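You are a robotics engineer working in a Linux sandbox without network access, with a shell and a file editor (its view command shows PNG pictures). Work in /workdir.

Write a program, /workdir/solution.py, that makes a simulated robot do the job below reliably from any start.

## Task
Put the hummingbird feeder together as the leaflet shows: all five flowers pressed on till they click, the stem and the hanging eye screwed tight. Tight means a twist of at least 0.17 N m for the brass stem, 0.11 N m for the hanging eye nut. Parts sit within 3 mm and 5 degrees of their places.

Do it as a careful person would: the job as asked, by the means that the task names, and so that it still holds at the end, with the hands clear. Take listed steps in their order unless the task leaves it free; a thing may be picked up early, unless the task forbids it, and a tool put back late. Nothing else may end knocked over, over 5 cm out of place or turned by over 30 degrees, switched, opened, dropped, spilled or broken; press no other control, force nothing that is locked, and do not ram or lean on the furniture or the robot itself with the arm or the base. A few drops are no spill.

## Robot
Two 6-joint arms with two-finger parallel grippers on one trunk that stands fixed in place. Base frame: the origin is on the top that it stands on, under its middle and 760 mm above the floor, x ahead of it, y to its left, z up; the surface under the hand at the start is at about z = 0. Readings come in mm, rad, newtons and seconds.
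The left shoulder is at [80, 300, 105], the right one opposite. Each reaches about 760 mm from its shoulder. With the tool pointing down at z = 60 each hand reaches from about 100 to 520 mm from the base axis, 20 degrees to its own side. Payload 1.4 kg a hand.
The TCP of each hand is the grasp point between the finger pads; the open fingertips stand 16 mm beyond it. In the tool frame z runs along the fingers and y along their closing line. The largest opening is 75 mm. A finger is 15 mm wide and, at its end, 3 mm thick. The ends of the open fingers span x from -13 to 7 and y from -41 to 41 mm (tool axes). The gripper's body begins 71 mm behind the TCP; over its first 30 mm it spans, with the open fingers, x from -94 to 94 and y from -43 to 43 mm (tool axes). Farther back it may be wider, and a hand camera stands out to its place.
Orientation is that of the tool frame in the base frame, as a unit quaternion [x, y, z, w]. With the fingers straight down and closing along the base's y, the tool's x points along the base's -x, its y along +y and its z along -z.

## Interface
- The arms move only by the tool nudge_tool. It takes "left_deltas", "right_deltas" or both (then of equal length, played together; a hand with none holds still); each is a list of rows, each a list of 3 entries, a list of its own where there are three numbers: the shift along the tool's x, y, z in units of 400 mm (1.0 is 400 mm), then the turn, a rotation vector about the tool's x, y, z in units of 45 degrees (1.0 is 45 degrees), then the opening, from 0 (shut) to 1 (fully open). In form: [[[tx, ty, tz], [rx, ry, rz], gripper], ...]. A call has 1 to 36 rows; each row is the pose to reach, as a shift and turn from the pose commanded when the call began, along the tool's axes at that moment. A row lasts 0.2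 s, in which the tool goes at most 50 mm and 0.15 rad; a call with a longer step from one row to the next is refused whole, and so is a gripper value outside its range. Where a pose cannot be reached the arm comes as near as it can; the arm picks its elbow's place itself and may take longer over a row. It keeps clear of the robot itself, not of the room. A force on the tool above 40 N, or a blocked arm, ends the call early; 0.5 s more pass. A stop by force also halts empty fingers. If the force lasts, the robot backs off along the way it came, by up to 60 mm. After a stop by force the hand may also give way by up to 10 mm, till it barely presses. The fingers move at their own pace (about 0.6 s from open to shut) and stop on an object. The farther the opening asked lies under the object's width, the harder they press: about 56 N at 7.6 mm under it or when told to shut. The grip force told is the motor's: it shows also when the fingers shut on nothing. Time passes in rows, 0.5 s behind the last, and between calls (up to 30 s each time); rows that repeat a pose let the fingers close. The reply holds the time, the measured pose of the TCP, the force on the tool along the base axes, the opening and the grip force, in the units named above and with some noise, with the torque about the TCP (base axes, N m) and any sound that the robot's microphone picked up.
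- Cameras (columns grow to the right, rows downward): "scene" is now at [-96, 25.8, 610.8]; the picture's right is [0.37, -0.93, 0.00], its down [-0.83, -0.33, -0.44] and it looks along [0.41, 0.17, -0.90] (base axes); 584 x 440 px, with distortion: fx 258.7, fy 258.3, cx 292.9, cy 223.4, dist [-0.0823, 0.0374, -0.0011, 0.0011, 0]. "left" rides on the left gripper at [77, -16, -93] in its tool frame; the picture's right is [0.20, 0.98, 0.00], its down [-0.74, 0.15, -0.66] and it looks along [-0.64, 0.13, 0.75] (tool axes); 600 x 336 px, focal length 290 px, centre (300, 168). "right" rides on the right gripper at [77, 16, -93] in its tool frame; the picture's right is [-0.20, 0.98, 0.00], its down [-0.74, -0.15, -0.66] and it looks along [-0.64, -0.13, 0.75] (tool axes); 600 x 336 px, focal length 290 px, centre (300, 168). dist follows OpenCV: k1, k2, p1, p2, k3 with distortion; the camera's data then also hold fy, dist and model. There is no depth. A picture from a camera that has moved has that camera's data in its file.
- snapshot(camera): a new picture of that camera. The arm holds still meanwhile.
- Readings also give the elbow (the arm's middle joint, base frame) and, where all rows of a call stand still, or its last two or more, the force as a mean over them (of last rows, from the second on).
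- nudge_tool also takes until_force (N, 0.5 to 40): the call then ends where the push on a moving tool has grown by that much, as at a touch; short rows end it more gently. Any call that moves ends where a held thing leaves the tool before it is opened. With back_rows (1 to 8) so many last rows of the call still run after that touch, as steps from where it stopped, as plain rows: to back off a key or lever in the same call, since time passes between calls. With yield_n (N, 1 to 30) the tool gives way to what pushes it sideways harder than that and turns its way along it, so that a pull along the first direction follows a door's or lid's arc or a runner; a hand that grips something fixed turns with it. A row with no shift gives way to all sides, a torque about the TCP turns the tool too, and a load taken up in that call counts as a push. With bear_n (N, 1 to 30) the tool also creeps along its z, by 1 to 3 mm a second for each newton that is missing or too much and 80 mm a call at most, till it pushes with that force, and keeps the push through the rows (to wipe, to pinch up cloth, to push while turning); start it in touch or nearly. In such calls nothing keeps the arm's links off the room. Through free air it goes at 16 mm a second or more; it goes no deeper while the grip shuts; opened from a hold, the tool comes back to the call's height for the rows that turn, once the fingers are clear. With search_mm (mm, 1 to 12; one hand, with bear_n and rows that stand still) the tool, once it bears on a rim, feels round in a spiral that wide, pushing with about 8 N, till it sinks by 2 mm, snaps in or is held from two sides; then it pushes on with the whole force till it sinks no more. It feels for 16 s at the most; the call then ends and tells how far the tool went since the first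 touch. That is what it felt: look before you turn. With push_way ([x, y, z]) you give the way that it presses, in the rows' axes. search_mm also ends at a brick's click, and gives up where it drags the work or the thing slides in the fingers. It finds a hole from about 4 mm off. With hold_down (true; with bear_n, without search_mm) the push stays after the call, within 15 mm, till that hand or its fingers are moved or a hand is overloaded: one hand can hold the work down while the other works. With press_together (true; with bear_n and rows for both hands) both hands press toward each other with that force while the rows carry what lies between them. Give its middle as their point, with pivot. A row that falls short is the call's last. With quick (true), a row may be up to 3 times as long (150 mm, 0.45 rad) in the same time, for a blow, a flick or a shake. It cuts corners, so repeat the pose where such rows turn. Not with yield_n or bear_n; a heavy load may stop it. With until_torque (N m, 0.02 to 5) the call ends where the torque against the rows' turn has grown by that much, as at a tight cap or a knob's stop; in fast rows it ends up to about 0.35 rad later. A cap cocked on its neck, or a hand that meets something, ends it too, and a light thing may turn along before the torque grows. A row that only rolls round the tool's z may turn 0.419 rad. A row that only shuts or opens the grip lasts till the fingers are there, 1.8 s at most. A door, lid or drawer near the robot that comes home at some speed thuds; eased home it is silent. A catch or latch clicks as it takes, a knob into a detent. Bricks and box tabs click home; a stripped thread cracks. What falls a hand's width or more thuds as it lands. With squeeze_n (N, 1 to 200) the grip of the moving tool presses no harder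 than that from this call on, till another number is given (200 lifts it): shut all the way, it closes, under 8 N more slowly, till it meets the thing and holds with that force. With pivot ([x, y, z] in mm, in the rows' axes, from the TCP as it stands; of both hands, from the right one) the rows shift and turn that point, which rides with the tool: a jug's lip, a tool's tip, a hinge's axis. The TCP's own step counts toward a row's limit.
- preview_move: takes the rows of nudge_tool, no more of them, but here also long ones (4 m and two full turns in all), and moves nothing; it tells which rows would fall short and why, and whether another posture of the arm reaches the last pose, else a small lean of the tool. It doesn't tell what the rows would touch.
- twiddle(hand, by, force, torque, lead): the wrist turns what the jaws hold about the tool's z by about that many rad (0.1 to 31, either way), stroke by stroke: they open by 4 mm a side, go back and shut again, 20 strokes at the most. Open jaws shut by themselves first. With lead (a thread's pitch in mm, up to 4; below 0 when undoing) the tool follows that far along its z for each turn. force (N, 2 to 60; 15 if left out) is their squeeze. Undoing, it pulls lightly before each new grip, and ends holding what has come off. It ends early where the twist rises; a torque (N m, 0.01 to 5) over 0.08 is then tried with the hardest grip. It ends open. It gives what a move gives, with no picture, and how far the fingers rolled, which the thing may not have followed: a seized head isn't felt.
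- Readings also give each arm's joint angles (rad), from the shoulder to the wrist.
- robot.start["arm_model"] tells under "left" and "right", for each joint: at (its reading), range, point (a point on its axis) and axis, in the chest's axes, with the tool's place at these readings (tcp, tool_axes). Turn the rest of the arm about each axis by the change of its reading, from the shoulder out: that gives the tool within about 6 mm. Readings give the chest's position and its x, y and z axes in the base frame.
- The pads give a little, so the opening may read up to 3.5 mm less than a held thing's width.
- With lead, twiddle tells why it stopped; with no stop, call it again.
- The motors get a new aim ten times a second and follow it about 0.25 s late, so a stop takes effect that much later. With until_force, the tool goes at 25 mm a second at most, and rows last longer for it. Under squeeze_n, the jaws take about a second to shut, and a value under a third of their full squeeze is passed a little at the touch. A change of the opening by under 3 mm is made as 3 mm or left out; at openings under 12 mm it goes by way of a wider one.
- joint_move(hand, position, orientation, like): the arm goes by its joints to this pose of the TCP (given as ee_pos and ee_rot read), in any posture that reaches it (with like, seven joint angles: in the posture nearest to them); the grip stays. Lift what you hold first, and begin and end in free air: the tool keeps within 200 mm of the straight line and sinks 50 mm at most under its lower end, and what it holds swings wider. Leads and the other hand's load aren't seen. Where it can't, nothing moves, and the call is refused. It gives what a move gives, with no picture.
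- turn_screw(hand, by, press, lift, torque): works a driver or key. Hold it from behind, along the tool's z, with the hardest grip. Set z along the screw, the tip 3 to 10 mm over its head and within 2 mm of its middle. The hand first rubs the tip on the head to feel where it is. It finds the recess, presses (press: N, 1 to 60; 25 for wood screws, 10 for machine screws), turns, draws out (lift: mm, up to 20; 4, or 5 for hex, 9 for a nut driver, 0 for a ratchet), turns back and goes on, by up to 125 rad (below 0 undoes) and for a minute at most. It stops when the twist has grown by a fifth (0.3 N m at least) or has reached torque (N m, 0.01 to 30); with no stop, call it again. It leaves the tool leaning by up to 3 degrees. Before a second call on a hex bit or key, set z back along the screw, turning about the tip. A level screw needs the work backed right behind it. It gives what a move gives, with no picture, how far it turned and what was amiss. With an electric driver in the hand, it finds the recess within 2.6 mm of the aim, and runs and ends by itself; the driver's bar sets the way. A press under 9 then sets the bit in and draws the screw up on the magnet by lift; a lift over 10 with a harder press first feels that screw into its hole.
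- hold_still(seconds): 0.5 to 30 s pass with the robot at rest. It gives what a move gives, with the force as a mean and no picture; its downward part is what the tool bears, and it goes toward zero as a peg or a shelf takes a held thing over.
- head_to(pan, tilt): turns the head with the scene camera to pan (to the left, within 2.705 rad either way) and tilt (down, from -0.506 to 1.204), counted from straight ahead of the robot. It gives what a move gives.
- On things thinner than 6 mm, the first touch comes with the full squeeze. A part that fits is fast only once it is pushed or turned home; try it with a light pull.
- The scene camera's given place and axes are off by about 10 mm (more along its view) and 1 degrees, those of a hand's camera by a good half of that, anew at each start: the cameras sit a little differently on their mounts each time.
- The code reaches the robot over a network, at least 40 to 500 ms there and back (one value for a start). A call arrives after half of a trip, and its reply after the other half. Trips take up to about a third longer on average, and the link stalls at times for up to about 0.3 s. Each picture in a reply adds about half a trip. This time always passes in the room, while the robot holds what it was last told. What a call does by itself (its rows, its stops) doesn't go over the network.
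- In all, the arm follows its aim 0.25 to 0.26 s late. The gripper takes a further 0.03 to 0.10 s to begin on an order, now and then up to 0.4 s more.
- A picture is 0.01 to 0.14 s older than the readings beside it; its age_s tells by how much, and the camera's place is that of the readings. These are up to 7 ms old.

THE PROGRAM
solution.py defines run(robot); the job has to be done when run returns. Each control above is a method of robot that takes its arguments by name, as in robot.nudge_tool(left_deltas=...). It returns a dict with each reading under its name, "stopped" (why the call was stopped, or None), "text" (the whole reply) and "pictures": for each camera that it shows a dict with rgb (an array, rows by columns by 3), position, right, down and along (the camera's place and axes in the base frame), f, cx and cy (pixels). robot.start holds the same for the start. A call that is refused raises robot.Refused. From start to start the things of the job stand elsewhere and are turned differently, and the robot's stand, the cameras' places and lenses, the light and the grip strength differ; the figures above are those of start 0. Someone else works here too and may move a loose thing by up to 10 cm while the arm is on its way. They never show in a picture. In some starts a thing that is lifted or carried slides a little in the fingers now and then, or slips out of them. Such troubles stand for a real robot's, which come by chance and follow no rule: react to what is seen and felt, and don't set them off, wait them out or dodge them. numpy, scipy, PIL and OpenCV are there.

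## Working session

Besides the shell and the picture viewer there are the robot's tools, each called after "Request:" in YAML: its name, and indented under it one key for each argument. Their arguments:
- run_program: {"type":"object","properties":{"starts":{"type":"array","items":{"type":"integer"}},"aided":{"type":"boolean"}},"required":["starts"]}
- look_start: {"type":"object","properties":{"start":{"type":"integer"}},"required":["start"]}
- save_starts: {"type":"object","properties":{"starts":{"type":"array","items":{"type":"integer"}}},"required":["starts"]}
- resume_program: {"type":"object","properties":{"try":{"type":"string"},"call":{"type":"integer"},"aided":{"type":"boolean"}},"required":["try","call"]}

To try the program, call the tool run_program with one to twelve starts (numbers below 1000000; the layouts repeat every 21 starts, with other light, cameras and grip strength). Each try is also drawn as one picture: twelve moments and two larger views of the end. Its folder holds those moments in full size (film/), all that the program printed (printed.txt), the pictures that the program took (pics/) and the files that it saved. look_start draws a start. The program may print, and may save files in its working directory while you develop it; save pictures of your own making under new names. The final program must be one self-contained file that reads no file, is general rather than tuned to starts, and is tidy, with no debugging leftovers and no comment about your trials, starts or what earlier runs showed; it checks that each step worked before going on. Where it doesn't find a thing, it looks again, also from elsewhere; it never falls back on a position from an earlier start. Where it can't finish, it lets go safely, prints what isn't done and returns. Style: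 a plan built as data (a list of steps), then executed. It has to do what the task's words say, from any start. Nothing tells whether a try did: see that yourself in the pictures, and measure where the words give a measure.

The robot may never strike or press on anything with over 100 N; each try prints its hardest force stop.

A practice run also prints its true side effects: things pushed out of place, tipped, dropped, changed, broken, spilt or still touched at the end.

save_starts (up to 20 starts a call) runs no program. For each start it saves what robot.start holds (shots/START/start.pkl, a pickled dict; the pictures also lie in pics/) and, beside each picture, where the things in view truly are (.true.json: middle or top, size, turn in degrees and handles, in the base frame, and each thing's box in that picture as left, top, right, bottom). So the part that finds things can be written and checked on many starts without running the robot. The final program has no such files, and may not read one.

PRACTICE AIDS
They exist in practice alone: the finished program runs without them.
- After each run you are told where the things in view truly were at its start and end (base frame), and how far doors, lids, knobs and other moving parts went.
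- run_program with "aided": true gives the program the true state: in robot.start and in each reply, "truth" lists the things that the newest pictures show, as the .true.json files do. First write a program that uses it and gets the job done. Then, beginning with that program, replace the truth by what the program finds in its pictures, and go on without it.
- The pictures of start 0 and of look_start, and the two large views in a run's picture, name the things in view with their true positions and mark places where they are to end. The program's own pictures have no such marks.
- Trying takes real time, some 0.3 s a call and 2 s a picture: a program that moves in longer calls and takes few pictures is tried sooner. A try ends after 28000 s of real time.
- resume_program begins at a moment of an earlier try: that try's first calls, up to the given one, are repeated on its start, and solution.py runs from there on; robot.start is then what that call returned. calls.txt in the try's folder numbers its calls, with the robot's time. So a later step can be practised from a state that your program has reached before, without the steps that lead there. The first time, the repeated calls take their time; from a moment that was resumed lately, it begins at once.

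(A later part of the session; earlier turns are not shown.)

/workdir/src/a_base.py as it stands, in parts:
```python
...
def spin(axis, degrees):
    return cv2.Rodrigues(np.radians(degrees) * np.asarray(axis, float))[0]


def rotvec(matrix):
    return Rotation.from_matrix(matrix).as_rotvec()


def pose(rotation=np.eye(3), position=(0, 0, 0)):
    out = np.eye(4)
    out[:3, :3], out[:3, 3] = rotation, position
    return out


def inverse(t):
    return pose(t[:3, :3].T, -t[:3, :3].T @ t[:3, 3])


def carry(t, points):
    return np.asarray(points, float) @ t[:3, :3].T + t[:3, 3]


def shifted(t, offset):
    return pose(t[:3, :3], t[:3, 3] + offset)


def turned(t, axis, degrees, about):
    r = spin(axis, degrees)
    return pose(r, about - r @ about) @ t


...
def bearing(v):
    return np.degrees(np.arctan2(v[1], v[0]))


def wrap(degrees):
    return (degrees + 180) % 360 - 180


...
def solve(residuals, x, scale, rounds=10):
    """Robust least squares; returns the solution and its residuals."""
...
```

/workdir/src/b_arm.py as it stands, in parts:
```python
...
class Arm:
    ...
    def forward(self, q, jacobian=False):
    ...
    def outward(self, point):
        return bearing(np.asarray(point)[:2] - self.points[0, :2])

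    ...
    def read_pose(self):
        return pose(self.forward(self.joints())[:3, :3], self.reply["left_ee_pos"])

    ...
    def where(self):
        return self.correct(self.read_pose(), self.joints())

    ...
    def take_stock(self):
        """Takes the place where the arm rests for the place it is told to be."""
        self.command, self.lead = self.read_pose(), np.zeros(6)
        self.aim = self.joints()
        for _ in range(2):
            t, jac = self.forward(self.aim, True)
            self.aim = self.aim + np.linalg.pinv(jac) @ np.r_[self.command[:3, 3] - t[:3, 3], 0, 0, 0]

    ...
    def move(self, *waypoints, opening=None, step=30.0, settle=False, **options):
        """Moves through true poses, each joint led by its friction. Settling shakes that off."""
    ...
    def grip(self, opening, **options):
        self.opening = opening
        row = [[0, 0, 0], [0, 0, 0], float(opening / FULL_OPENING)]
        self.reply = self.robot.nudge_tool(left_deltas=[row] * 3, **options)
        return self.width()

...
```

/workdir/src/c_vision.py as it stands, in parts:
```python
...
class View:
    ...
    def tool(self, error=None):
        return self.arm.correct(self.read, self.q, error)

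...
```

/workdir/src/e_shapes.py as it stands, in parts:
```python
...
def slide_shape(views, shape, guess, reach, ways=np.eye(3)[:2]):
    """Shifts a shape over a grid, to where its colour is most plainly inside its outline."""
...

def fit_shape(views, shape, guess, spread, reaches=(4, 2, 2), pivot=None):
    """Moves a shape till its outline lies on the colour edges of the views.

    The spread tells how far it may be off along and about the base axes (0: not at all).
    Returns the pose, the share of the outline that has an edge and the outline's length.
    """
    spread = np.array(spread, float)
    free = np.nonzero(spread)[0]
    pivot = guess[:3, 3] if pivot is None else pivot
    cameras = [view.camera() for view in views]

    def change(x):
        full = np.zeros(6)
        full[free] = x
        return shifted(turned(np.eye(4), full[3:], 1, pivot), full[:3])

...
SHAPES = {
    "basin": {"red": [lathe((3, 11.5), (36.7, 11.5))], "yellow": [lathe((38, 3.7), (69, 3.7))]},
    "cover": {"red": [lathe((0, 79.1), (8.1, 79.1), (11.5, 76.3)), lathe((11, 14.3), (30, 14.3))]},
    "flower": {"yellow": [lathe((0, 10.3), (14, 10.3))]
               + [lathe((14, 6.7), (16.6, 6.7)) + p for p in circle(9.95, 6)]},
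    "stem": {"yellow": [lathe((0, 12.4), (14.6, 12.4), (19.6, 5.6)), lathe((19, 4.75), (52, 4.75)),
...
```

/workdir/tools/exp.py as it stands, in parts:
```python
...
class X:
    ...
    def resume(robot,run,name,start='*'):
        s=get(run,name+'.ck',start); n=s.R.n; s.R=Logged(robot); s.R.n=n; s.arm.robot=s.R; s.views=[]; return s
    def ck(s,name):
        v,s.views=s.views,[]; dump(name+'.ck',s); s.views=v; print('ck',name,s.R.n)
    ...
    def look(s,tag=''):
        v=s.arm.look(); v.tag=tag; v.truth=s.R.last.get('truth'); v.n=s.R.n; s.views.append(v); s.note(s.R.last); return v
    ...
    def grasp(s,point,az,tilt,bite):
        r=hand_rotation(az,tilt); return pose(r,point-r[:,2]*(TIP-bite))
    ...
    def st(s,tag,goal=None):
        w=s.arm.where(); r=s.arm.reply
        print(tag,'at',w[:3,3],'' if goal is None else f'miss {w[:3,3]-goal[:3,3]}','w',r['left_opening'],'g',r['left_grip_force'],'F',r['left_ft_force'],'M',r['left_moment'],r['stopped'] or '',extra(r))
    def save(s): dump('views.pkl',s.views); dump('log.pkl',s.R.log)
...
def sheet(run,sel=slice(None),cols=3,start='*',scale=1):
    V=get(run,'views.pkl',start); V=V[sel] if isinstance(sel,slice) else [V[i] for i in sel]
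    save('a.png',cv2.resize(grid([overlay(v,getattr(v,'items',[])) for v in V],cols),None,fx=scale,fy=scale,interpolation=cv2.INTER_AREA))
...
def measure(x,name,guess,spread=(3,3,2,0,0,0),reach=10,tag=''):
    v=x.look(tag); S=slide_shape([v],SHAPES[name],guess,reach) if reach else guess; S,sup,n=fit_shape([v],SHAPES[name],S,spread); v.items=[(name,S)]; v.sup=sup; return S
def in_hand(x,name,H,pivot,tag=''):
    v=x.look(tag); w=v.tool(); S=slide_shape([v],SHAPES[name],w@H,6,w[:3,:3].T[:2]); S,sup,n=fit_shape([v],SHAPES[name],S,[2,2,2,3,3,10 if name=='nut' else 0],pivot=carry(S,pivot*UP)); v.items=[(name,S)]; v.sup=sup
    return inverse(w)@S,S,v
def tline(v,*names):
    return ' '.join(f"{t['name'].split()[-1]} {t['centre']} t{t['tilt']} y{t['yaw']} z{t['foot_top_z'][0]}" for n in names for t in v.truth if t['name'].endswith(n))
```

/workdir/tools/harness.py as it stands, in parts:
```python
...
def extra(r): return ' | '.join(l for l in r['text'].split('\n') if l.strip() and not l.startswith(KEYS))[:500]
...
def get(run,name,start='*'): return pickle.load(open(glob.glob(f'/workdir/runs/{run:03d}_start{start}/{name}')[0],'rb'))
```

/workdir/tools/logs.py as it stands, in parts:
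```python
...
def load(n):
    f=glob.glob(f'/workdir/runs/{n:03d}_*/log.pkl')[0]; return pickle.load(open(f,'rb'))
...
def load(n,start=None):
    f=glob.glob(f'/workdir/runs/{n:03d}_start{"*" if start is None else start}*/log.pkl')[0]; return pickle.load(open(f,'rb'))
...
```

View /workdir/view/a.png

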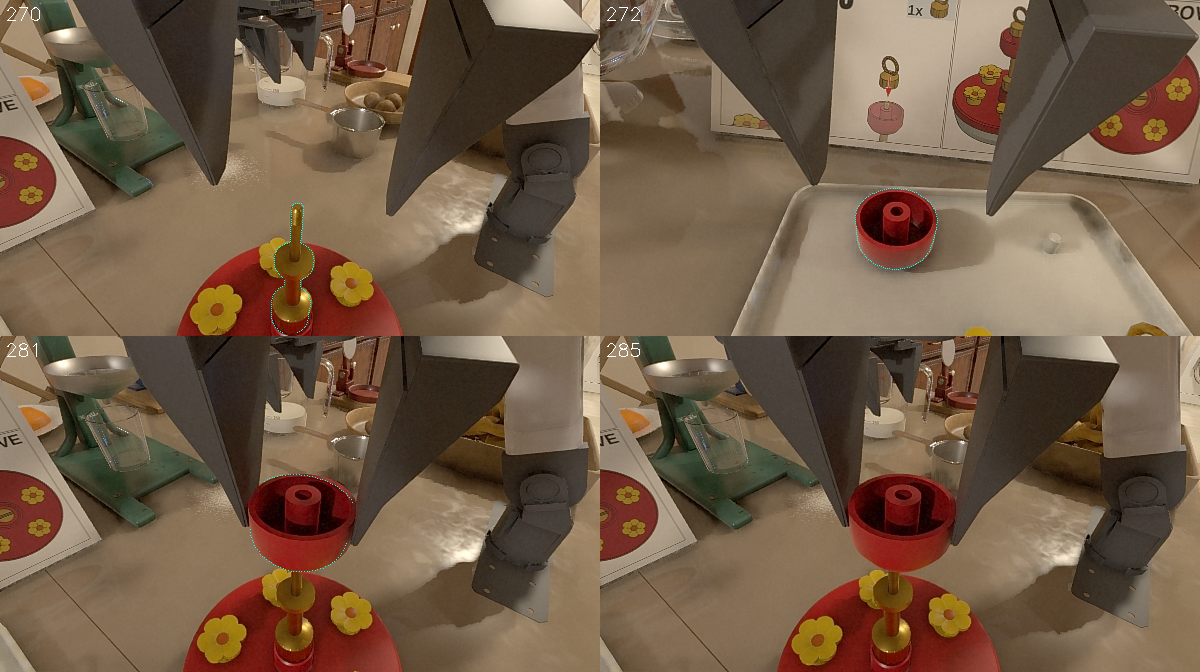

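```bash
cd /workdir; python - <<'E'
s=open('src/e_shapes.py').read()
s=s.replace("reaches=(4, 2, 2), pivot=None):","reaches=(4, 2, 2), pivot=None, axes=np.eye(3)):")
s=s.replace("along and about the base axes (0: not at all)","along and about the axes (0: not at all)")
s=s.replace("return shifted(turned(np.eye(4), full[3:], 1, pivot), full[:3])","return shifted(turned(np.eye(4), axes @ full[3:], 1, pivot), axes @ full[:3])")
open('src/e_shapes.py','w').write(s)
s=open('tools/exp.py').read()
s=s.replace("w[:3,:3].T[:2]); S,sup,n=fit_shape([v],SHAPES[name],S,[2,2,2,3,3,10 if name=='nut' else 0],pivot=carry(S,pivot*UP))","w[:3,:3].T[:2]); S,sup,n=fit_shape([v],SHAPES[name],S,[2,1,2,0.1,1,10 if name=='nut' else 0],pivot=carry(S,pivot*UP),axes=w[:3,:3])")
open('tools/exp.py','w').write(s)
E
cat > solution.py <<'E'
import sys; sys.path.insert(0,'/workdir/tools')
from exp import *
def run(robot):
    x=X.resume(robot,23,'cup_over'); x.arm.take_stock()
    try: main(x)
    finally: x.save()
def main(x):
    arm=x.arm; c=x.d['c']; g=shifted(x.d['g'],[2.5,0,0]); azw=arm.outward(c); TILT=12
    arm.move(shifted(g,4*UP),settle=True); arm.move(shifted(g,-8*UP),step=1.5); x.st('in',g); arm.move(shifted(g,-42*UP),step=4); x.st('down',g); arm.grip(58); print(tline(x.look(),'moat cup','stem'))
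    arm.move(shifted(g,0*UP),settle=True); C=measure(x,'cup',pose(np.eye(3),c+117.5*UP)); print(C[:3,3],x.views[-1].sup,tline(x.views[-1],'moat cup','stem')); x.ck('cup_on')
    p=np.r_[330,140,4]+x.off; az=arm.outward(p); G=x.grasp(p+9*UP,az,TILT,6)
    arm.move(x.grasp(np.array([260,110,170.]),az,14,6),shifted(G,[-10,5,40]),opening=50,settle=True)
    best=None; v=x.look('nut')
    for yaw in range(0,180,30):
        S=slide_shape([v],SHAPES['nut'],pose(spin(UP,yaw),p),8); r=fit_shape([v],SHAPES['nut'],S,[3,3,0,0,0,20])
        if best is None or r[1]>best[1]: best=r
    S=best[0]; v.items=[('nut',S)]; print(S[:3,3]-x.off,bearing(S[:3,0]),best[1],tline(v,'eye nut'))
    G=x.grasp(S[:3,3]+9*UP,az,TILT,6); arm.move(shifted(G,15*UP),G,step=10); x.st('at',G); arm.grip(0,squeeze_n=30); x.st('shut',G); H=inverse(arm.where())@S
    g=x.grasp(c+(156+9)*UP,azw,TILT,6)
    arm.move(shifted(G,60*UP),x.grasp(np.array([270,120,175.]),az,TILT,6),shifted(g,8*UP),step=20,settle=True)
    for it in range(3):
        H,S,v=in_hand(x,'nut',H,9); B,sup,n=fit_shape([v],SHAPES['cup'],pose(np.eye(3),c+117.5*UP),[3,3,2,0,0,0]); w=v.tool(); v.items.append(('cup',B))
        print('nut',S[:3,3]-c,S[:3,2],'%.2f'%v.sup,'in tool',carry(H,9*UP),'cup',B[:3,3]-c,'%.2f'%sup,tline(v,'eye nut','stem','moat cup'))
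        g=pose(w[:3,:3],w[:3,3]+c+156*UP-S[:3,3])
        if it<2: arm.move(shifted(g,4*UP),settle=True)
    x.d.update(g=g,c=c,H=H); x.ck('nut_over')
    for dx,dy in ((0,0),(2,0),(-2,0),(0,2),(0,-2),(4,0)):
        t=shifted(g,[dx,dy,0]); arm.move(shifted(t,4*UP),step=5,settle=True); a=tline(x.look(),'eye nut'); x.views.pop()
        arm.move(shifted(t,-10*UP),step=1.5); x.st(f' {dx},{dy}',g); print('    ',a,'->',tline(x.look(),'eye nut','stem'))
        arm.move(shifted(t,6*UP),step=3)
E
```

```text
(no output)
```

Request:
resume_program:
  try: "023_start7"
  call: 281
  aided: true

```text
start 7: the program ran to its end; ended at 723 s after 48 calls; force stops 0; side effects: hf eye is still touched; picture: runs/024_start7/film.png
truly, at the start (base frame, mm): feeder basin middle [344.0, -86.0, 35.0], turned -89.0 degrees; feeder cover middle [321.0, 417.0, 15.0], turned -97.0 degrees; ant moat cup middle [400.0, 237.0, 18.0], turned -90.0 degrees; yellow flower port middle [268.0, 262.0, 13.0], turned 0.0 degrees; yellow flower port middle [268.0, 201.0, 13.0], turned 0.0 degrees; yellow flower port middle [268.0, 140.0, 13.0], turned 0.0 degrees; yellow flower port middle [328.0, 262.0, 13.0], turned 0.0 degrees; yellow flower port middle [328.0, 201.0, 13.0], turned 0.0 degrees; brass stem middle [400.0, 142.0, 53.0], turned 0.0 degrees; hanging eye nut middle [330.0, 140.0, 24.0], turned 0.0 degrees; cup of rice middle [340.0, -330.0, 26.0], turned 0.0 degrees; tray of feeder parts middle [340.0, 202.0, 8.0], turned -90.0 degrees; cream jug middle [500.0, -420.0, 73.0], turned -160.0 degrees; hummingbird feeder leaflet middle [589.0, 190.0, 133.0], turned -97.0 degrees; walnut middle [298.0, -459.0, 23.0], turned -150.0 degrees; walnut middle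 [334.0, -480.0, 23.0], turned 90.0 degrees
truly, at the end (base frame, mm): feeder cover middle [198.0, -19.0, 43.0], turned 156.0 degrees; ant moat cup middle [199.0, -19.0, 132.0], turned -145.0 degrees; yellow flower port middle [148.0, -14.0, 49.0], turned -68.0 degrees; yellow flower port middle [178.0, -66.0, 50.0], turned -62.0 degrees; yellow flower port middle [236.0, -54.0, 49.0], turned -46.0 degrees; yellow flower port middle [242.0, 6.0, 50.0], turned -68.0 degrees; yellow flower port middle [328.0, 201.0, 13.0], turned 0.0 degrees; brass stem middle [199.0, -20.0, 107.0], turned -67.0 degrees; hanging eye nut middle [201.0, -20.0, 181.0], turned -39.0 degrees; cup of rice middle [340.0, -330.0, 26.0], turned 0.0 degrees; cream jug middle [500.0, -420.0, 73.0], turned -160.0 degrees; walnut middle [298.0, -459.0, 23.0], turned -150.0 degrees; walnut middle [334.0, -480.0, 23.0], turned 90.0 degrees; nut bowl middle [310.0, -480.0, 21.0], turned 0.0 degrees; juice glass middle [592.0, -120.0, 54.0], turned -90.0 degrees; citrus press middle [593.0, -120.0, 111.0], turned -90.0 degrees
8368794326241135 nut [330.0, 140.0, 24.0] t0 y0.0 z4.0
at at [331.28 145.6   22.18] miss [-0.12  0.23  0.77] w 50.2 g 0.0 F [0.2, -0.2, 1.1] M [0.03, 0.02, 0.03]  
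shut at [330.68 145.4   20.96] miss [-0.72  0.03 -0.46] w 22.8 g 26.8 F [-0.2, 1.2, 2.1] M [0.01, 0.02, 0.03]  
nut [  0.25  -0.44 162.42] [ 0. -0.  1.] 0.75 in tool [-1.95  0.19  8.38] cup [ -1.18   1.64 120.74] 0.60 nut [199.0, -22.0, 181.0] t1 y-36.0 z160.0 stem [199.0, -20.0, 107.0] t0 y-67.0 z58.0 cup [198.0, -20.0, 132.0] t0 y-146.0 z118.0
nut [ -0.78   1.   158.63] [0. 0. 1.] 0.74 in tool [-1.85  0.13  8.23] cup [ -1.05   1.32 120.56] 0.57 nut [198.0, -20.0, 177.0] t1 y-36.0 z156.0 stem [199.0, -20.0, 107.0] t0 y-67.0 z58.0 cup [198.0, -20.0, 132.0] t0 y-146.0 z118.0
nut [ -0.39   0.72 159.82] [-0.    0.01  1.  ] 0.76 in tool [-1.89  0.16  8.25] cup [ -1.19   1.6  120.59] 0.58 nut [199.0, -21.0, 178.0] t1 y-36.0 z157.0 stem [199.0, -20.0, 107.0] t0 y-67.0 z58.0 cup [198.0, -20.0, 132.0] t0 y-146.0 z118.0
ck nut_over 299
 0,0 at [201.41 -13.48 171.01] miss [ 1.07 -0.27 -1.69] w 22.8 g 27.2 F [2.3, -3.9, 6.2] M [0.12, 0.1, -0.08]  
     nut [198.0, -20.0, 178.0] t1 y-36.0 z157.0 -> nut [199.0, -20.0, 172.0] t0 y-36.0 z152.0 stem [199.0, -20.0, 107.0] t0 y-67.0 z58.0
 2,0 at [202.02 -13.38 170.91] miss [ 1.68 -0.17 -1.79] w 22.8 g 26.5 F [1.6, -4.1, 5.9] M [0.11, 0.05, 0.11]  
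     nut [200.0, -20.0, 177.0] t0 y-36.0 z157.0 -> nut [199.0, -20.0, 172.0] t0 y-37.0 z152.0 stem [199.0, -20.0, 107.0] t0 y-67.0 z58.0
 -2,0 at [197.73 -13.21 174.64] miss [-2.62  0.    1.94] w 22.8 g 26.5 F [1.5, -2.6, 7.2] M [0.09, 0.0, -0.04]  
     nut [197.0, -19.0, 178.0] t0 y-37.0 z158.0 -> nut [197.0, -19.0, 176.0] t2 y-37.0 z155.0 stem [199.0, -20.0, 107.0] t0 y-67.0 z58.0
 0,2 at [201.42 -13.32 170.95] miss [ 1.08 -0.11 -1.76] w 22.8 g 27.3 F [2.1, -3.9, 5.3] M [0.06, 0.07, 0.02]  
     nut [198.0, -18.0, 178.0] t0 y-37.0 z157.0 -> nut [199.0, -20.0, 172.0] t0 y-38.0 z152.0 stem [199.0, -20.0, 107.0] t0 y-67.0 z58.0
 0,-2 at [199.8  -13.71 170.73] miss [-0.54 -0.5  -1.97] w 22.8 g 25.7 F [2.7, -3.7, 7.2] M [0.08, 0.16, -0.06]  
     nut [199.0, -22.0, 179.0] t1 y-38.0 z158.0 -> nut [199.0, -20.0, 172.0] t0 y-38.0 z152.0 stem [199.0, -20.0, 107.0] t0 y-67.0 z58.0
 4,0 at [204.23 -13.47 174.72] miss [ 3.89 -0.26  2.02] w 22.8 g 25.7 F [1.6, -3.4, 8.2] M [0.12, 0.0, -0.02]  
     nut [201.0, -20.0, 177.0] t1 y-39.0 z157.0 -> nut [201.0, -20.0, 176.0] t3 y-39.0 z155.0 stem [199.0, -20.0, 107.0] t0 y-67.0 z58.0
```

```bash
cd /workdir; head -11 runs/024*/printed.txt | cut -c1-290; python -c "
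import sys; sys.path.insert(0,'tools')
from exp import *
sheet(24,[1,2,5,6],2)"
```

```text
in at [201.23 -13.09 175.16] miss [ 0.29  0.2  -9.27] w 44.8 g 14.0 F [0.3, -5.7, 2.6] M [0.01, -0.01, 0.05]  
down at [200.82 -12.31 151.56] miss [ -0.12   0.98 -32.88] w 44.8 g 13.4 F [-2.1, 0.6, 1.5] M [0.08, 0.02, -0.02]  
cup [198.0, -20.0, 132.0] t0 y-146.0 z118.0 stem [199.0, -20.0, 107.0] t0 y-67.0 z58.0
[200.42 -14.8  120.56] 0.8166666666666667 cup [198.0, -20.0, 132.0] t0 y-146.0 z118.0 stem [199.0, -20.0, 107.0] t0 y-67.0 z58.0
ck cup_on 288
[333.04 139.98   4.  ] 0.3769926147852286 0.8368794326241135 nut [330.0, 140.0, 24.0] t0 y0.0 z4.0
at at [331.28 145.6   22.18] miss [-0.12  0.23  0.77] w 50.2 g 0.0 F [0.2, -0.2, 1.1] M [0.03, 0.02, 0.03]  
shut at [330.68 145.4   20.96] miss [-0.72  0.03 -0.46] w 22.8 g 26.8 F [-0.2, 1.2, 2.1] M [0.01, 0.02, 0.03]  
nut [  0.25  -0.44 162.42] [ 0. -0.  1.] 0.75 in tool [-1.95  0.19  8.38] cup [ -1.18   1.64 120.74] 0.60 nut [199.0, -22.0, 181.0] t1 y-36.0 z160.0 stem [199.0, -20.0, 107.0] t0 y-67.0 z58.0 cup [198.0, -20.0, 132.0] t0 y-146.0 z118.0
nut [ -0.78   1.   158.63] [0. 0. 1.] 0.74 in tool [-1.85  0.13  8.23] cup [ -1.05   1.32 120.56] 0.57 nut [198.0, -20.0, 177.0] t1 y-36.0 z156.0 stem [199.0, -20.0, 107.0] t0 y-67.0 z58.0 cup [198.0, -20.0, 132.0] t0 y-146.0 z118.0
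nut [ -0.39   0.72 159.82] [-0.    0.01  1.  ] 0.76 in tool [-1.89  0.16  8.25] cup [ -1.19   1.6  120.59] 0.58 nut [199.0, -21.0, 178.0] t1 y-36.0 z157.0 stem [199.0, -20.0, 107.0] t0 y-67.0 z58.0 cup [198.0, -20.0, 132.0] t0 y-146.0 z118.0
```

View /workdir/view/a.png

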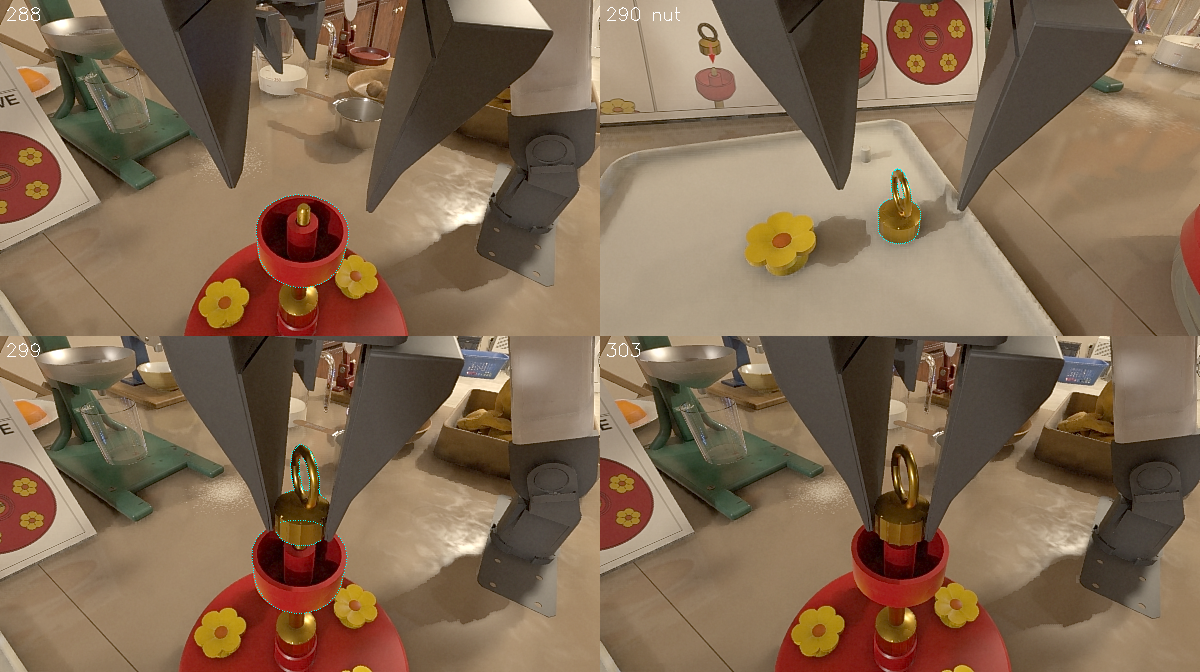

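```bash
cd /workdir; cat > solution.py <<'E'
import sys; sys.path.insert(0,'/workdir/tools')
from exp import *
def run(robot):
    x=X.resume(robot,24,'nut_over'); x.arm.take_stock()
    try: main(x)
    finally: x.save()
def rel(v):
    d={t['name'].split()[-1]:t for t in v.truth if 'wal' not in t['name'] and 'rice' not in t['name']}; n,s,c=d['nut'],d['stem'],d['cover']
    return f"nut z{n['foot_top_z'][0]} t{n['tilt']} rel {wrap(n['yaw']-s['yaw'])} stem rel {wrap(s['yaw']-c['yaw'])} cover {c['yaw']} {s['centre'][:2]}"
def main(x):
    arm=x.arm; c=x.d['c']; g=x.d['g']; H=x.d['H']; azw=arm.outward(c); TILT=12; A=70
    arm.move(shifted(g,4*UP),settle=True); arm.move(shifted(g,-10*UP),step=1.5); x.st('in',g)
    S=arm.where()@H; c=S[:3,3]; T=shifted(arm.where(),-8*UP); a0=0
    for k in range(24):
        arm.move(*[turned(T,UP,-a,c) for a in np.linspace(0,A+a0,7)[1:]],until_torque=0.12); r=arm.reply; w=arm.where(); az=bearing(-w[:3,0])
        print(k,'az %.0f'%wrap(az-azw),r['left_moment'][2],r['left_ft_force'],'w',r['left_opening'],r['stopped'],extra(r),end=' ')
        if r['stopped']: x.ck(f'stop{k}')
        arm.grip(35); a0=A
        T=x.grasp(c+9*UP,azw+A,TILT,6); arm.move(*[turned(T,UP,-a,c) for a in np.linspace(wrap(azw+A-az),0,7)[0:]])
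        v=x.look(); B=slide_shape([v],SHAPES['cup'],pose(np.eye(3),c*[1,1,0]+120*UP),8); B,sup,n=fit_shape([v],SHAPES['cup'],B,[3,3,2,0,0,0]); 
        best=max((fit_shape([v],SHAPES['nut'],pose(spin(UP,yaw),B[:3,3]*[1,1,0]+c[2]*UP),[.3,.3,2,0,0,20]) for yaw in range(0,180,30)),key=lambda r:r[1]); S=best[0]; v.items=[('cup',B),('nut',S)]
        print('| gap %.1f sup %.2f %.2f'%(S[2,3]-B[2,3]-27.5,sup,best[1]),'off',carry(inverse(v.tool())@S,9*UP),rel(v)); c=S[:3,3]
        T=x.grasp(c+9*UP,azw+A,TILT,6); arm.move(T); arm.grip(0,squeeze_n=30); T=shifted(T,-8*UP); arm.move(T,step=4)
        if r['stopped'] and k>10: break
    x.d.update(T=T,c=c); x.ck('seated')
E
```

```text
(no output)
```

Request:
resume_program:
  try: "024_start7"
  call: 299
  aided: true

```text
start 7: the program ran to its end; ended at 1033 s after 121 calls; force stops 0; side effects: hf eye is still touched; picture: runs/025_start7/film.png
truly, at the start (base frame, mm): feeder basin middle [344.0, -86.0, 35.0], turned -89.0 degrees; feeder cover middle [321.0, 417.0, 15.0], turned -97.0 degrees; ant moat cup middle [400.0, 237.0, 18.0], turned -90.0 degrees; yellow flower port middle [268.0, 262.0, 13.0], turned 0.0 degrees; yellow flower port middle [268.0, 201.0, 13.0], turned 0.0 degrees; yellow flower port middle [268.0, 140.0, 13.0], turned 0.0 degrees; yellow flower port middle [328.0, 262.0, 13.0], turned 0.0 degrees; yellow flower port middle [328.0, 201.0, 13.0], turned 0.0 degrees; brass stem middle [400.0, 142.0, 53.0], turned 0.0 degrees; hanging eye nut middle [330.0, 140.0, 24.0], turned 0.0 degrees; cup of rice middle [340.0, -330.0, 26.0], turned 0.0 degrees; tray of feeder parts middle [340.0, 202.0, 8.0], turned -90.0 degrees; cream jug middle [500.0, -420.0, 73.0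], turned -160.0 degrees; hummingbird feeder leaflet middle [589.0, 190.0, 133.0], turned -97.0 degrees; walnut middle [298.0, -459.0, 23.0], turned -150.0 degrees; walnut middle [334.0, -480.0, 23.0], turned 90.0 degrees
truly, at the end (base frame, mm): feeder cover middle [198.0, -19.0, 43.0], turned 150.0 degrees; ant moat cup middle [198.0, -19.0, 132.0], turned -157.0 degrees; yellow flower port middle [148.0, -9.0, 49.0], turned -73.0 degrees; yellow flower port middle [173.0, -63.0, 50.0], turned -68.0 degrees; yellow flower port middle [233.0, -57.0, 49.0], turned -52.0 degrees; yellow flower port middle [244.0, 2.0, 50.0], turned -75.0 degrees; yellow flower port middle [328.0, 201.0, 13.0], turned 0.0 degrees; brass stem middle [199.0, -20.0, 107.0], turned -78.0 degrees; hanging eye nut middle [199.0, -20.0, 166.0], turned -51.0 degrees; cup of rice middle [340.0, -330.0, 26.0], turned 0.0 degrees; cream jug middle [500.0, -420.0, 73.0], turned -160.0 degrees; walnut middle [298.0, -459.0, 23.0], turned -150.0 degrees; walnut middle [334.0, -480.0, 23.0], turned 90.0 degrees; nut bowl middle [310.0, -480.0, 21.0], turned 0.0 degrees; juice glass middle [592.0, -120.0, 54.0], turned -90.0 degrees; citrus press middle [593.0, -120.0, 111.0], turned -90.0 degrees
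m rel 137.0 cover 155.0 [198.0, -20.0]
3 az -70 0.07 [-4.4, 5.2, 1.1] w 22.4 None  | gap 4.7 sup 0.54 0.61 off [-0.19 -1.78 12.21] nut z151.0 t0 rel -95.0 stem rel 137.0 cover 155.0 [198.0, -20.0]
4 az -70 0.05 [-0.3, 2.4, 1.7] w 22.4 None  | gap 4.8 sup 0.55 0.73 off [ 1.21 -0.6  10.18] nut z150.0 t0 rel 129.0 stem rel 137.0 cover 155.0 [198.0, -20.0]
5 az -70 0.04 [-2.1, 3.2, 0.3] w 22.8 None  | gap -0.5 sup 0.46 0.74 off [ 1.43 -0.58  9.35] nut z150.0 t0 rel -10.0 stem rel 137.0 cover 155.0 [198.0, -20.0]
6 az -70 0.08 [-1.4, 4.4, 0.7] w 23.2 None  | gap 4.4 sup 0.56 0.65 off [ 0.41  0.19 11.58] nut z149.0 t0 rel -149.0 stem rel 137.0 cover 155.0 [198.0, -20.0]
7 az -70 0.08 [-0.6, 1.5, 2.0] w 23.2 None  | gap 3.9 sup 0.56 0.68 off [ 0.44 -1.17 11.57] nut z149.0 t0 rel 73.0 stem rel 137.0 cover 155.0 [198.0, -20.0]
8 az -69 0.11 [-0.4, 1.9, 1.6] w 23.2 None  | gap 3.1 sup 0.55 0.71 off [ 0.55 -0.84 11.73] nut z149.0 t0 rel -65.0 stem rel 137.0 cover 155.0 [198.0, -20.0]
9 az -70 0.05 [-1.4, 3.3, -0.2] w 23.2 None  | gap 3.2 sup 0.55 0.71 off [ 0.77 -1.2  10.68] nut z148.0 t0 rel 155.0 stem rel 137.0 cover 155.0 [198.0, -20.0]
10 az -70 0.02 [-1.0, 2.9, 0.4] w 23.2 None  | gap 3.0 sup 0.49 0.67 off [ 1.57 -1.27 10.95] nut z148.0 t0 rel 14.0 stem rel 136.0 cover 155.0 [198.0, -20.0]
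11 az -70 0.09 [-3.6, 7.6, 0.1] w 22.8 None  | gap 2.0 sup 0.51 0.76 off [ 0.69 -0.46 11.79] nut z148.0 t0 rel -127.0 stem rel 136.0 cover 155.0 [198.0, -20.0]
12 az -69 0.05 [-1.1, 4.7, 0.5] w 22.4 None  | gap 1.0 sup 0.58 0.68 off [ 1.27 -0.28 12.03] nut z147.0 t0 rel 94.0 stem rel 136.0 cover 155.0 [198.0, -20.0]
13 az -70 0.05 [-0.8, 3.5, -0.6] w 22.4 None  | gap 1.2 sup 0.54 0.69 off [ 0.7  -1.44 10.7 ] nut z147.0 t0 rel -47.0 stem rel 137.0 cover 154.0 [198.0, -20.0]
14 az -70 0.08 [-1.1, 4.4, -0.2] w 22.8 None  | gap 1.6 sup 0.52 0.68 off [ 2.13 -1.4  10.35] nut z146.0 t0 rel 176.0 stem rel 137.0 cover 154.0 [198.0, -20.0]
15 az -69 0.07 [1.6, 3.0, 3.5] w 22.8 None  | gap 0.4 sup 0.50 0.67 off [-0.23 -0.67 11.83] nut z146.0 t0 rel 42.0 stem rel 136.0 cover 154.0 [198.0, -21.0]
16 az 37 -0.04 [0.4, 0.8, -1.9] w 22.4 stopped in row 8 (left hand): the torque grew by the amount asked; the commanded pose is now the measured one stopped in row 8 (left hand): the torque grew by the amount asked; the commanded pose is now the measured one ck stop16 414
| gap 0.3 sup 0.55 0.65 off [-1.07 -0.27  8.82] nut z146.0 t0 rel 28.0 stem rel 132.0 cover 150.0 [199.0, -20.0]
ck seated 420
```

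```bash
cd /workdir; head -12 runs/025*/printed.txt | cut -c1-290
```

```text
in at [200.9  -13.58 171.12] miss [ 0.56 -0.37 -1.58] w 22.8 g 26.0 F [2.5, -3.9, 6.1] M [0.07, 0.09, -0.04]  
0 az -70 0.09 [-2.9, 6.4, -3.3] w 22.8 None  | gap 6.5 sup 0.54 0.74 off [ 0.48  0.34 12.15] nut z152.0 t0 rel -39.0 stem rel 137.0 cover 156.0 [199.0, -20.0]
1 az -70 0.04 [-2.0, 4.4, -0.1] w 22.4 None  | gap 6.4 sup 0.57 0.66 off [ 0.8  -1.46 10.93] nut z151.0 t0 rel -179.0 stem rel 137.0 cover 156.0 [198.0, -20.0]
2 az -69 0.07 [-0.3, 4.0, 0.5] w 22.4 None  | gap 5.6 sup 0.57 0.65 off [ 1.11 -1.49 11.92] nut z151.0 t0 rel 43.0 stem rel 137.0 cover 155.0 [198.0, -20.0]
3 az -70 0.07 [-4.4, 5.2, 1.1] w 22.4 None  | gap 4.7 sup 0.54 0.61 off [-0.19 -1.78 12.21] nut z151.0 t0 rel -95.0 stem rel 137.0 cover 155.0 [198.0, -20.0]
4 az -70 0.05 [-0.3, 2.4, 1.7] w 22.4 None  | gap 4.8 sup 0.55 0.73 off [ 1.21 -0.6  10.18] nut z150.0 t0 rel 129.0 stem rel 137.0 cover 155.0 [198.0, -20.0]
5 az -70 0.04 [-2.1, 3.2, 0.3] w 22.8 None  | gap -0.5 sup 0.46 0.74 off [ 1.43 -0.58  9.35] nut z150.0 t0 rel -10.0 stem rel 137.0 cover 155.0 [198.0, -20.0]
6 az -70 0.08 [-1.4, 4.4, 0.7] w 23.2 None  | gap 4.4 sup 0.56 0.65 off [ 0.41  0.19 11.58] nut z149.0 t0 rel -149.0 stem rel 137.0 cover 155.0 [198.0, -20.0]
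7 az -70 0.08 [-0.6, 1.5, 2.0] w 23.2 None  | gap 3.9 sup 0.56 0.68 off [ 0.44 -1.17 11.57] nut z149.0 t0 rel 73.0 stem rel 137.0 cover 155.0 [198.0, -20.0]
8 az -69 0.11 [-0.4, 1.9, 1.6] w 23.2 None  | gap 3.1 sup 0.55 0.71 off [ 0.55 -0.84 11.73] nut z149.0 t0 rel -65.0 stem rel 137.0 cover 155.0 [198.0, -20.0]
9 az -70 0.05 [-1.4, 3.3, -0.2] w 23.2 None  | gap 3.2 sup 0.55 0.71 off [ 0.77 -1.2  10.68] nut z148.0 t0 rel 155.0 stem rel 137.0 cover 155.0 [198.0, -20.0]
10 az -70 0.02 [-1.0, 2.9, 0.4] w 23.2 None  | gap 3.0 sup 0.49 0.67 off [ 1.57 -1.27 10.95] nut z148.0 t0 rel 14.0 stem rel 136.0 cover 155.0 [198.0, -20.0]
```

```bash
cd /workdir; cat > solution.py <<'E'
import sys; sys.path.insert(0,'/workdir/tools')
from exp import *
def run(robot):
    x=X.resume(robot,25,'seated')
    try: main(x)
    finally: x.save()
def rel(x):
    v=x.look(); x.views.pop()
    d={t['name'].split()[-1]:t for t in v.truth if 'wal' not in t['name'] and 'rice' not in t['name']}; n,s,c=d['nut'],d['stem'],d['cover']
    return f"nut rel {wrap(n['yaw']-s['yaw'])} stem rel {wrap(s['yaw']-c['yaw'])} cover {c['yaw']} {s['centre'][:2]} t{s['tilt']}"
def main(x):
    arm=x.arm; c=x.d['c']; T=x.d['T']; arm.grip(0,squeeze_n=200); x.st('shut',T); T=shifted(T,-28*UP); arm.move(T,step=4); x.st('down',T); print(rel(x))
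    for k in range(1,24):
        arm.move(turned(T,UP,-2.5*k,c)); r=arm.reply; w=arm.where(); print(k,'lag %.1f'%(wrap(bearing(-w[:3,0])-bearing(-T[:3,0])+2.5*k)),r['left_moment'][2],r['left_ft_force'],'w',r['left_opening'],rel(x),extra(r))
E
```

```text
(no output)
```

Request:
resume_program:
  try: "025_start7"
  call: 420
  aided: true

```text
start 7: the program ran to its end; ended at 1062 s after 49 calls; force stops 0; side effects: hf eye is still touched; picture: runs/026_start7/film.png
truly, at the start (base frame, mm): feeder basin middle [344.0, -86.0, 35.0], turned -89.0 degrees; feeder cover middle [321.0, 417.0, 15.0], turned -97.0 degrees; ant moat cup middle [400.0, 237.0, 18.0], turned -90.0 degrees; yellow flower port middle [268.0, 262.0, 13.0], turned 0.0 degrees; yellow flower port middle [268.0, 201.0, 13.0], turned 0.0 degrees; yellow flower port middle [268.0, 140.0, 13.0], turned 0.0 degrees; yellow flower port middle [328.0, 262.0, 13.0], turned 0.0 degrees; yellow flower port middle [328.0, 201.0, 13.0], turned 0.0 degrees; brass stem middle [400.0, 142.0, 53.0], turned 0.0 degrees; hanging eye nut middle [330.0, 140.0, 24.0], turned 0.0 degrees; cup of rice middle [340.0, -330.0, 26.0], turned 0.0 degrees; tray of feeder parts middle [340.0, 202.0, 8.0], turned -90.0 degrees; cream jug middle [500.0, -420.0, 73.0], turned -160.0 degrees; hummingbird feeder leaflet middle [589.0, 190.0, 133.0], turned -97.0 degrees; walnut middle [298.0, -459.0, 23.0], turned -150.0 degrees; walnut middle [334.0, -480.0, 23.0], turned 90.0 degrees
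truly, at the end (base frame, mm): feeder cover middle [198.0, -19.0, 43.0], turned 149.0 degrees; ant moat cup middle [199.0, -19.0, 132.0], turned -171.0 degrees; yellow flower port middle [149.0, -8.0, 49.0], turned -75.0 degrees; yellow flower port middle [172.0, -63.0, 50.0], turned -69.0 degrees; yellow flower port middle [232.0, -58.0, 49.0], turned -53.0 degrees; yellow flower port middle [245.0, 1.0, 50.0], turned -76.0 degrees; yellow flower port middle [328.0, 201.0, 13.0], turned 0.0 degrees; brass stem middle [199.0, -20.0, 107.0], turned -90.0 degrees; hanging eye nut middle [199.0, -20.0, 166.0], turned -81.0 degrees; cup of rice middle [340.0, -330.0, 26.0], turned 0.0 degrees; cream jug middle [500.0, -420.0, 73.0], turned -160.0 degrees; walnut middle [298.0, -459.0, 23.0], turned -150.0 degrees; walnut middle [334.0, -480.0, 23.0], turned 90.0 degrees; nut bowl middle [310.0, -480.0, 21.0], turned 0.0 degrees; walnut middle [298.0, -501.0, 23.0], turned -30.0 degrees; juice glass middle [592.0, -120.0, 54.0], turned -90.0 degrees
.7, -5.8, 6.8] M [0.5, 0.03, 0.04]  
down at [200.32 -16.54 161.47] miss [-0.52 -1.12 32.3 ] w 23.2 g 53.4 F [0.3, -2.8, 18.5] M [0.72, -0.03, 0.09]  
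nut rel 28.0 stem rel 131.0 cover 150.0 [199.0, -20.0] t0
1 lag 2.0 0.21 [-0.5, -1.1, 15.1] w 23.2 nut rel 27.0 stem rel 130.0 cover 150.0 [199.0, -20.0] t0 
2 lag 2.4 0.21 [-0.4, -1.4, 16.3] w 23.2 nut rel 25.0 stem rel 130.0 cover 150.0 [199.0, -20.0] t0 
3 lag 2.3 0.26 [0.3, -2.0, 16.8] w 23.2 nut rel 24.0 stem rel 129.0 cover 150.0 [199.0, -20.0] t0 
4 lag 2.3 0.29 [0.4, -1.4, 17.2] w 23.2 nut rel 22.0 stem rel 128.0 cover 150.0 [199.0, -20.0] t0 
5 lag 2.4 0.27 [-0.5, 1.2, 15.4] w 23.2 nut rel 21.0 stem rel 127.0 cover 150.0 [199.0, -20.0] t0 
6 lag 2.7 0.34 [-1.0, -1.1, 17.7] w 23.2 nut rel 20.0 stem rel 126.0 cover 150.0 [199.0, -20.0] t0 
7 lag 2.7 0.32 [-0.2, -1.6, 16.6] w 23.2 nut rel 17.0 stem rel 126.0 cover 150.0 [199.0, -20.0] t0 
8 lag 2.7 0.35 [-0.6, -1.8, 17.2] w 23.2 nut rel 16.0 stem rel 125.0 cover 150.0 [199.0, -20.0] t0 
9 lag 2.6 0.36 [-0.4, -1.6, 17.2] w 23.2 nut rel 15.0 stem rel 124.0 cover 150.0 [199.0, -20.0] t0 
10 lag 2.8 0.44 [-1.1, -0.6, 16.9] w 23.2 nut rel 14.0 stem rel 123.0 cover 150.0 [199.0, -20.0] t0 
11 lag 3.1 0.38 [-1.4, 0.3, 15.6] w 23.2 nut rel 12.0 stem rel 123.0 cover 150.0 [199.0, -20.0] t0 
12 lag 3.1 0.43 [-2.1, 2.6, 13.2] w 23.2 nut rel 11.0 stem rel 122.0 cover 150.0 [199.0, -20.0] t0 
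13 lag 2.8 0.42 [0.3, -0.2, 16.5] w 23.2 nut rel 10.0 stem rel 122.0 cover 150.0 [199.0, -20.0] t0 
14 lag 2.9 0.37 [-1.3, -0.9, 16.5] w 23.2 nut rel 10.0 stem rel 122.0 cover 150.0 [199.0, -20.0] t0 
15 lag 2.8 0.42 [-2.7, 1.9, 13.8] w 23.2 nut rel 10.0 stem rel 122.0 cover 149.0 [199.0, -20.0] t0 
16 lag 2.9 0.36 [-1.7, 0.4, 14.3] w 23.2 nut rel 9.0 stem rel 122.0 cover 149.0 [199.0, -20.0] t0 
17 lag 2.3 0.28 [-1.0, 1.3, 15.5] w 23.2 nut rel 9.0 stem rel 122.0 cover 149.0 [199.0, -20.0] t0 
18 lag 2.4 0.29 [-1.7, 0.4, 13.7] w 23.2 nut rel 9.0 stem rel 122.0 cover 149.0 [199.0, -20.0] t0 
19 lag 2.1 0.28 [-1.6, 1.1, 15.5] w 22.8 nut rel 8.0 stem rel 122.0 cover 149.0 [199.0, -20.0] t0 
20 lag 1.8 0.29 [-1.6, 1.6, 14.0] w 22.8 nut rel 8.0 stem rel 122.0 cover 149.0 [199.0, -20.0] t0 
21 lag 2.1 0.24 [-1.4, 2.8, 13.3] w 22.4 nut rel 9.0 stem rel 121.0 cover 149.0 [199.0, -20.0] t0 
22 lag 2.0 0.23 [-0.7, 1.1, 14.9] w 22.4 nut rel 9.0 stem rel 121.0 cover 149.0 [199.0, -20.0] t0 
23 lag 2.0 0.22 [-0.2, 1.4, 14.3] w 22.4 nut rel 9.0 stem rel 121.0 cover 149.0 [199.0, -20.0] t0
```

```bash
cd /workdir; cat > /tmp/t.py <<'E'
import sys; sys.path.insert(0,'/workdir/tools')
from exp import *
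import json,os
np.set_printoptions(precision=3)
# stiffness: change of joint torque (from the wrench read) against change of (command - reading)
D=[];Tq=[]
for run,src,ck in ((22,20,'s12'),(26,25,'seated'),(24,23,'cup_over'),(23,22,'ready')):
    arm=get(src,ck+'.ck').arm; cmd=arm.read_pose(); prev=None
    for e in get(run,'log.pkl'):
        if e['name']!='nudge_tool': continue
        row=e['kw']['left_deltas'][-1]; cmd=cmd@pose(spin(np.array(row[1])*45,1),np.array(row[0])*400); r=e['r']; q=np.array(r['left_joint angles'])[JOINTS]
        t,J=arm.forward(q,True); d=np.linalg.solve(J,np.r_[cmd[:3,3]-t[:3,3],200*rotvec(cmd[:3,:3]@t[:3,:3].T)])
        tau=-(J[:3].T@np.array(r['left_ft_force'])/1000+J[3:].T@np.array(r['left_moment'])/200)
        if prev is not None: D.append(d-prev[0]); Tq.append(tau-prev[1])
        prev=d,tau
D=np.array(D);Tq=np.array(Tq)
for j in range(6):
    k=(D[:,j]@Tq[:,j])/(D[:,j]@D[:,j]); print(j,'kp %.1f'%k,'inv %.1f'%((Tq[:,j]@Tq[:,j])/(D[:,j]@Tq[:,j])),'corr %.2f'%np.corrcoef(D[:,j],Tq[:,j])[0,1])
print(sorted(os.listdir('shots'),key=int))
for s in sorted(os.listdir('shots'),key=int):
    seen={}
    for f in glob.glob(f'shots/{s}/pics/*.true.json'):
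        J=json.load(open(f)); J=J if isinstance(J,list) else next(v for v in J.values() if isinstance(v,list))
        for t in J:
            if t['name'].endswith(('stem','eye nut','basin','cover','moat cup','parts')): seen[t['name'].split()[-1]]=t
    print(s,' '.join(f"{k}{[int(a) for a in t['centre']]}"+(f"t{t['tilt']}y{t['yaw']:.0f}{t['foot_top_z']}" if t['tilt']>3 else '') for k,t in sorted(seen.items())))
print({k:t['size'] for k,t in seen.items()})
E
python /tmp/t.py
```

```text
0 kp 40.0 inv 257.5 corr 0.39
1 kp 28.9 inv 533.8 corr 0.23
2 kp 93.4 inv 116.8 corr 0.90
3 kp -56.7 inv -117.0 corr -0.70
4 kp 3.9 inv 399.2 corr 0.10
5 kp 4.4 inv 28.3 corr 0.39
['0', '1', '2', '3', '4', '5', '6', '7', '8', '9', '10', '11', '12', '13', '14', '15', '16', '17', '18', '19', '20']
0 basin[217, -129, 35] cover[175, 430, 15] cup[300, 237, 18] nut[230, 140, 24] parts[240, 202, 8] stem[300, 142, 53]
1 basin[271, -123, 35] cover[327, 428, 15] cup[396, 249, 18] nut[330, 140, 24] parts[340, 202, 8] stem[404, 167, 15]t92y125[1.0, 30.0]
2 basin[336, -116, 35] cover[293, 447, 15] cup[394, 275, 18] nut[401, 115, 16]t90y-96[4.0, 28.0] parts[340, 202, 8] stem[395, 172, 15]t92y-120[1.0, 30.0]
3 basin[332, -73, 35] cover[325, 421, 15] cup[392, 227, 18] nut[330, 140, 24] parts[340, 202, 8] stem[400, 142, 53]
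4 basin[320, -123, 35] cover[297, 447, 15] cup[398, 269, 18] parts[340, 202, 8] stem[400, 142, 53]
5 basin[315, -95, 35] cover[324, 429, 15] cup[400, 237, 18] parts[340, 202, 8] stem[400, 142, 53]
6 basin[331, -137, 35] cover[317, 421, 15] cup[400, 237, 18] nut[330, 140, 24] parts[340, 202, 8] stem[400, 142, 53]
7 basin[344, -86, 35] cover[321, 417, 15] cup[400, 237, 18] nut[330, 140, 24] parts[340, 202, 8] stem[400, 142, 53]
8 basin[278, -118, 35] cover[319, 447, 15] cup[405, 212, 18] nut[318, 129, 16]t90y-80[4.0, 28.0] parts[340, 202, 8] stem[400, 142, 53]
9 basin[263, -142, 35] cover[284, 421, 15] cup[350, 237, 18] nut[280, 140, 24] parts[290, 202, 8] stem[337, 170, 15]t92y-20[1.0, 30.0]
10 basin[272, -150, 35] cover[337, 411, 15] cup[397, 216, 18] nut[354, 135, 16]t90y127[4.0, 28.0] parts[340, 202, 8] stem[400, 142, 53]
11 basin[185, -134, 35] cover[218, 435, 15] cup[300, 237, 18] nut[230, 140, 24] parts[240, 202, 8] stem[294, 163, 15]t92y64[1.0, 30.0]
12 basin[308, -121, 35] cover[309, 429, 15] cup[400, 237, 18] nut[330, 140, 24] parts[340, 202, 8] stem[400, 142, 53]
13 basin[302, -139, 35] cover[309, 410, 15] cup[406, 212, 18] nut[330, 140, 24] parts[340, 202, 8] stem[400, 142, 53]
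14 basin[265, -91, 35] cover[300, 431, 15] cup[400, 237, 18] nut[350, 123, 16]t90y122[4.0, 28.0] parts[340, 202, 8] stem[400, 142, 53]
15 basin[293, -133, 35] cover[316, 440, 15] cup[400, 237, 18] nut[330, 140, 24] parts[340, 202, 8] stem[407, 189, 16]t91y20[2.0, 29.0]
16 basin[325, -132, 35] cover[316, 425, 15] cup[401, 215, 18] nut[328, 121, 24] parts[339, 182, 8] stem[370, 166, 15]t92y104[1.0, 30.0]
17 basin[331, -95, 35] cover[282, 443, 15] cup[407, 270, 18] nut[322, 128, 16]t90y109[4.0, 28.0] parts[340, 202, 8] stem[400, 142, 53]
18 basin[273, -94, 35] cover[313, 428, 15] cup[408, 214, 18] nut[336, 135, 24] parts[341, 197, 8] stem[405, 141, 53]
19 basin[293, -99, 35] cover[269, 411, 15] cup[350, 237, 18] parts[290, 202, 8] stem[350, 142, 53]
20 basin[264, -117, 35] cover[253, 433, 15] cup[350, 237, 18] nut[280, 140, 24] parts[290, 202, 8] stem[350, 142, 53]
{'basin': [148.0, 148.0, 69.0], 'cover': [158.0, 158.0, 30.0], 'cup': [46.0, 44.0, 28.0], 'stem': [25.0, 25.0, 98.0], 'nut': [26.0, 24.0, 41.0], 'parts': [210.0, 210.0, 16.0]}
```

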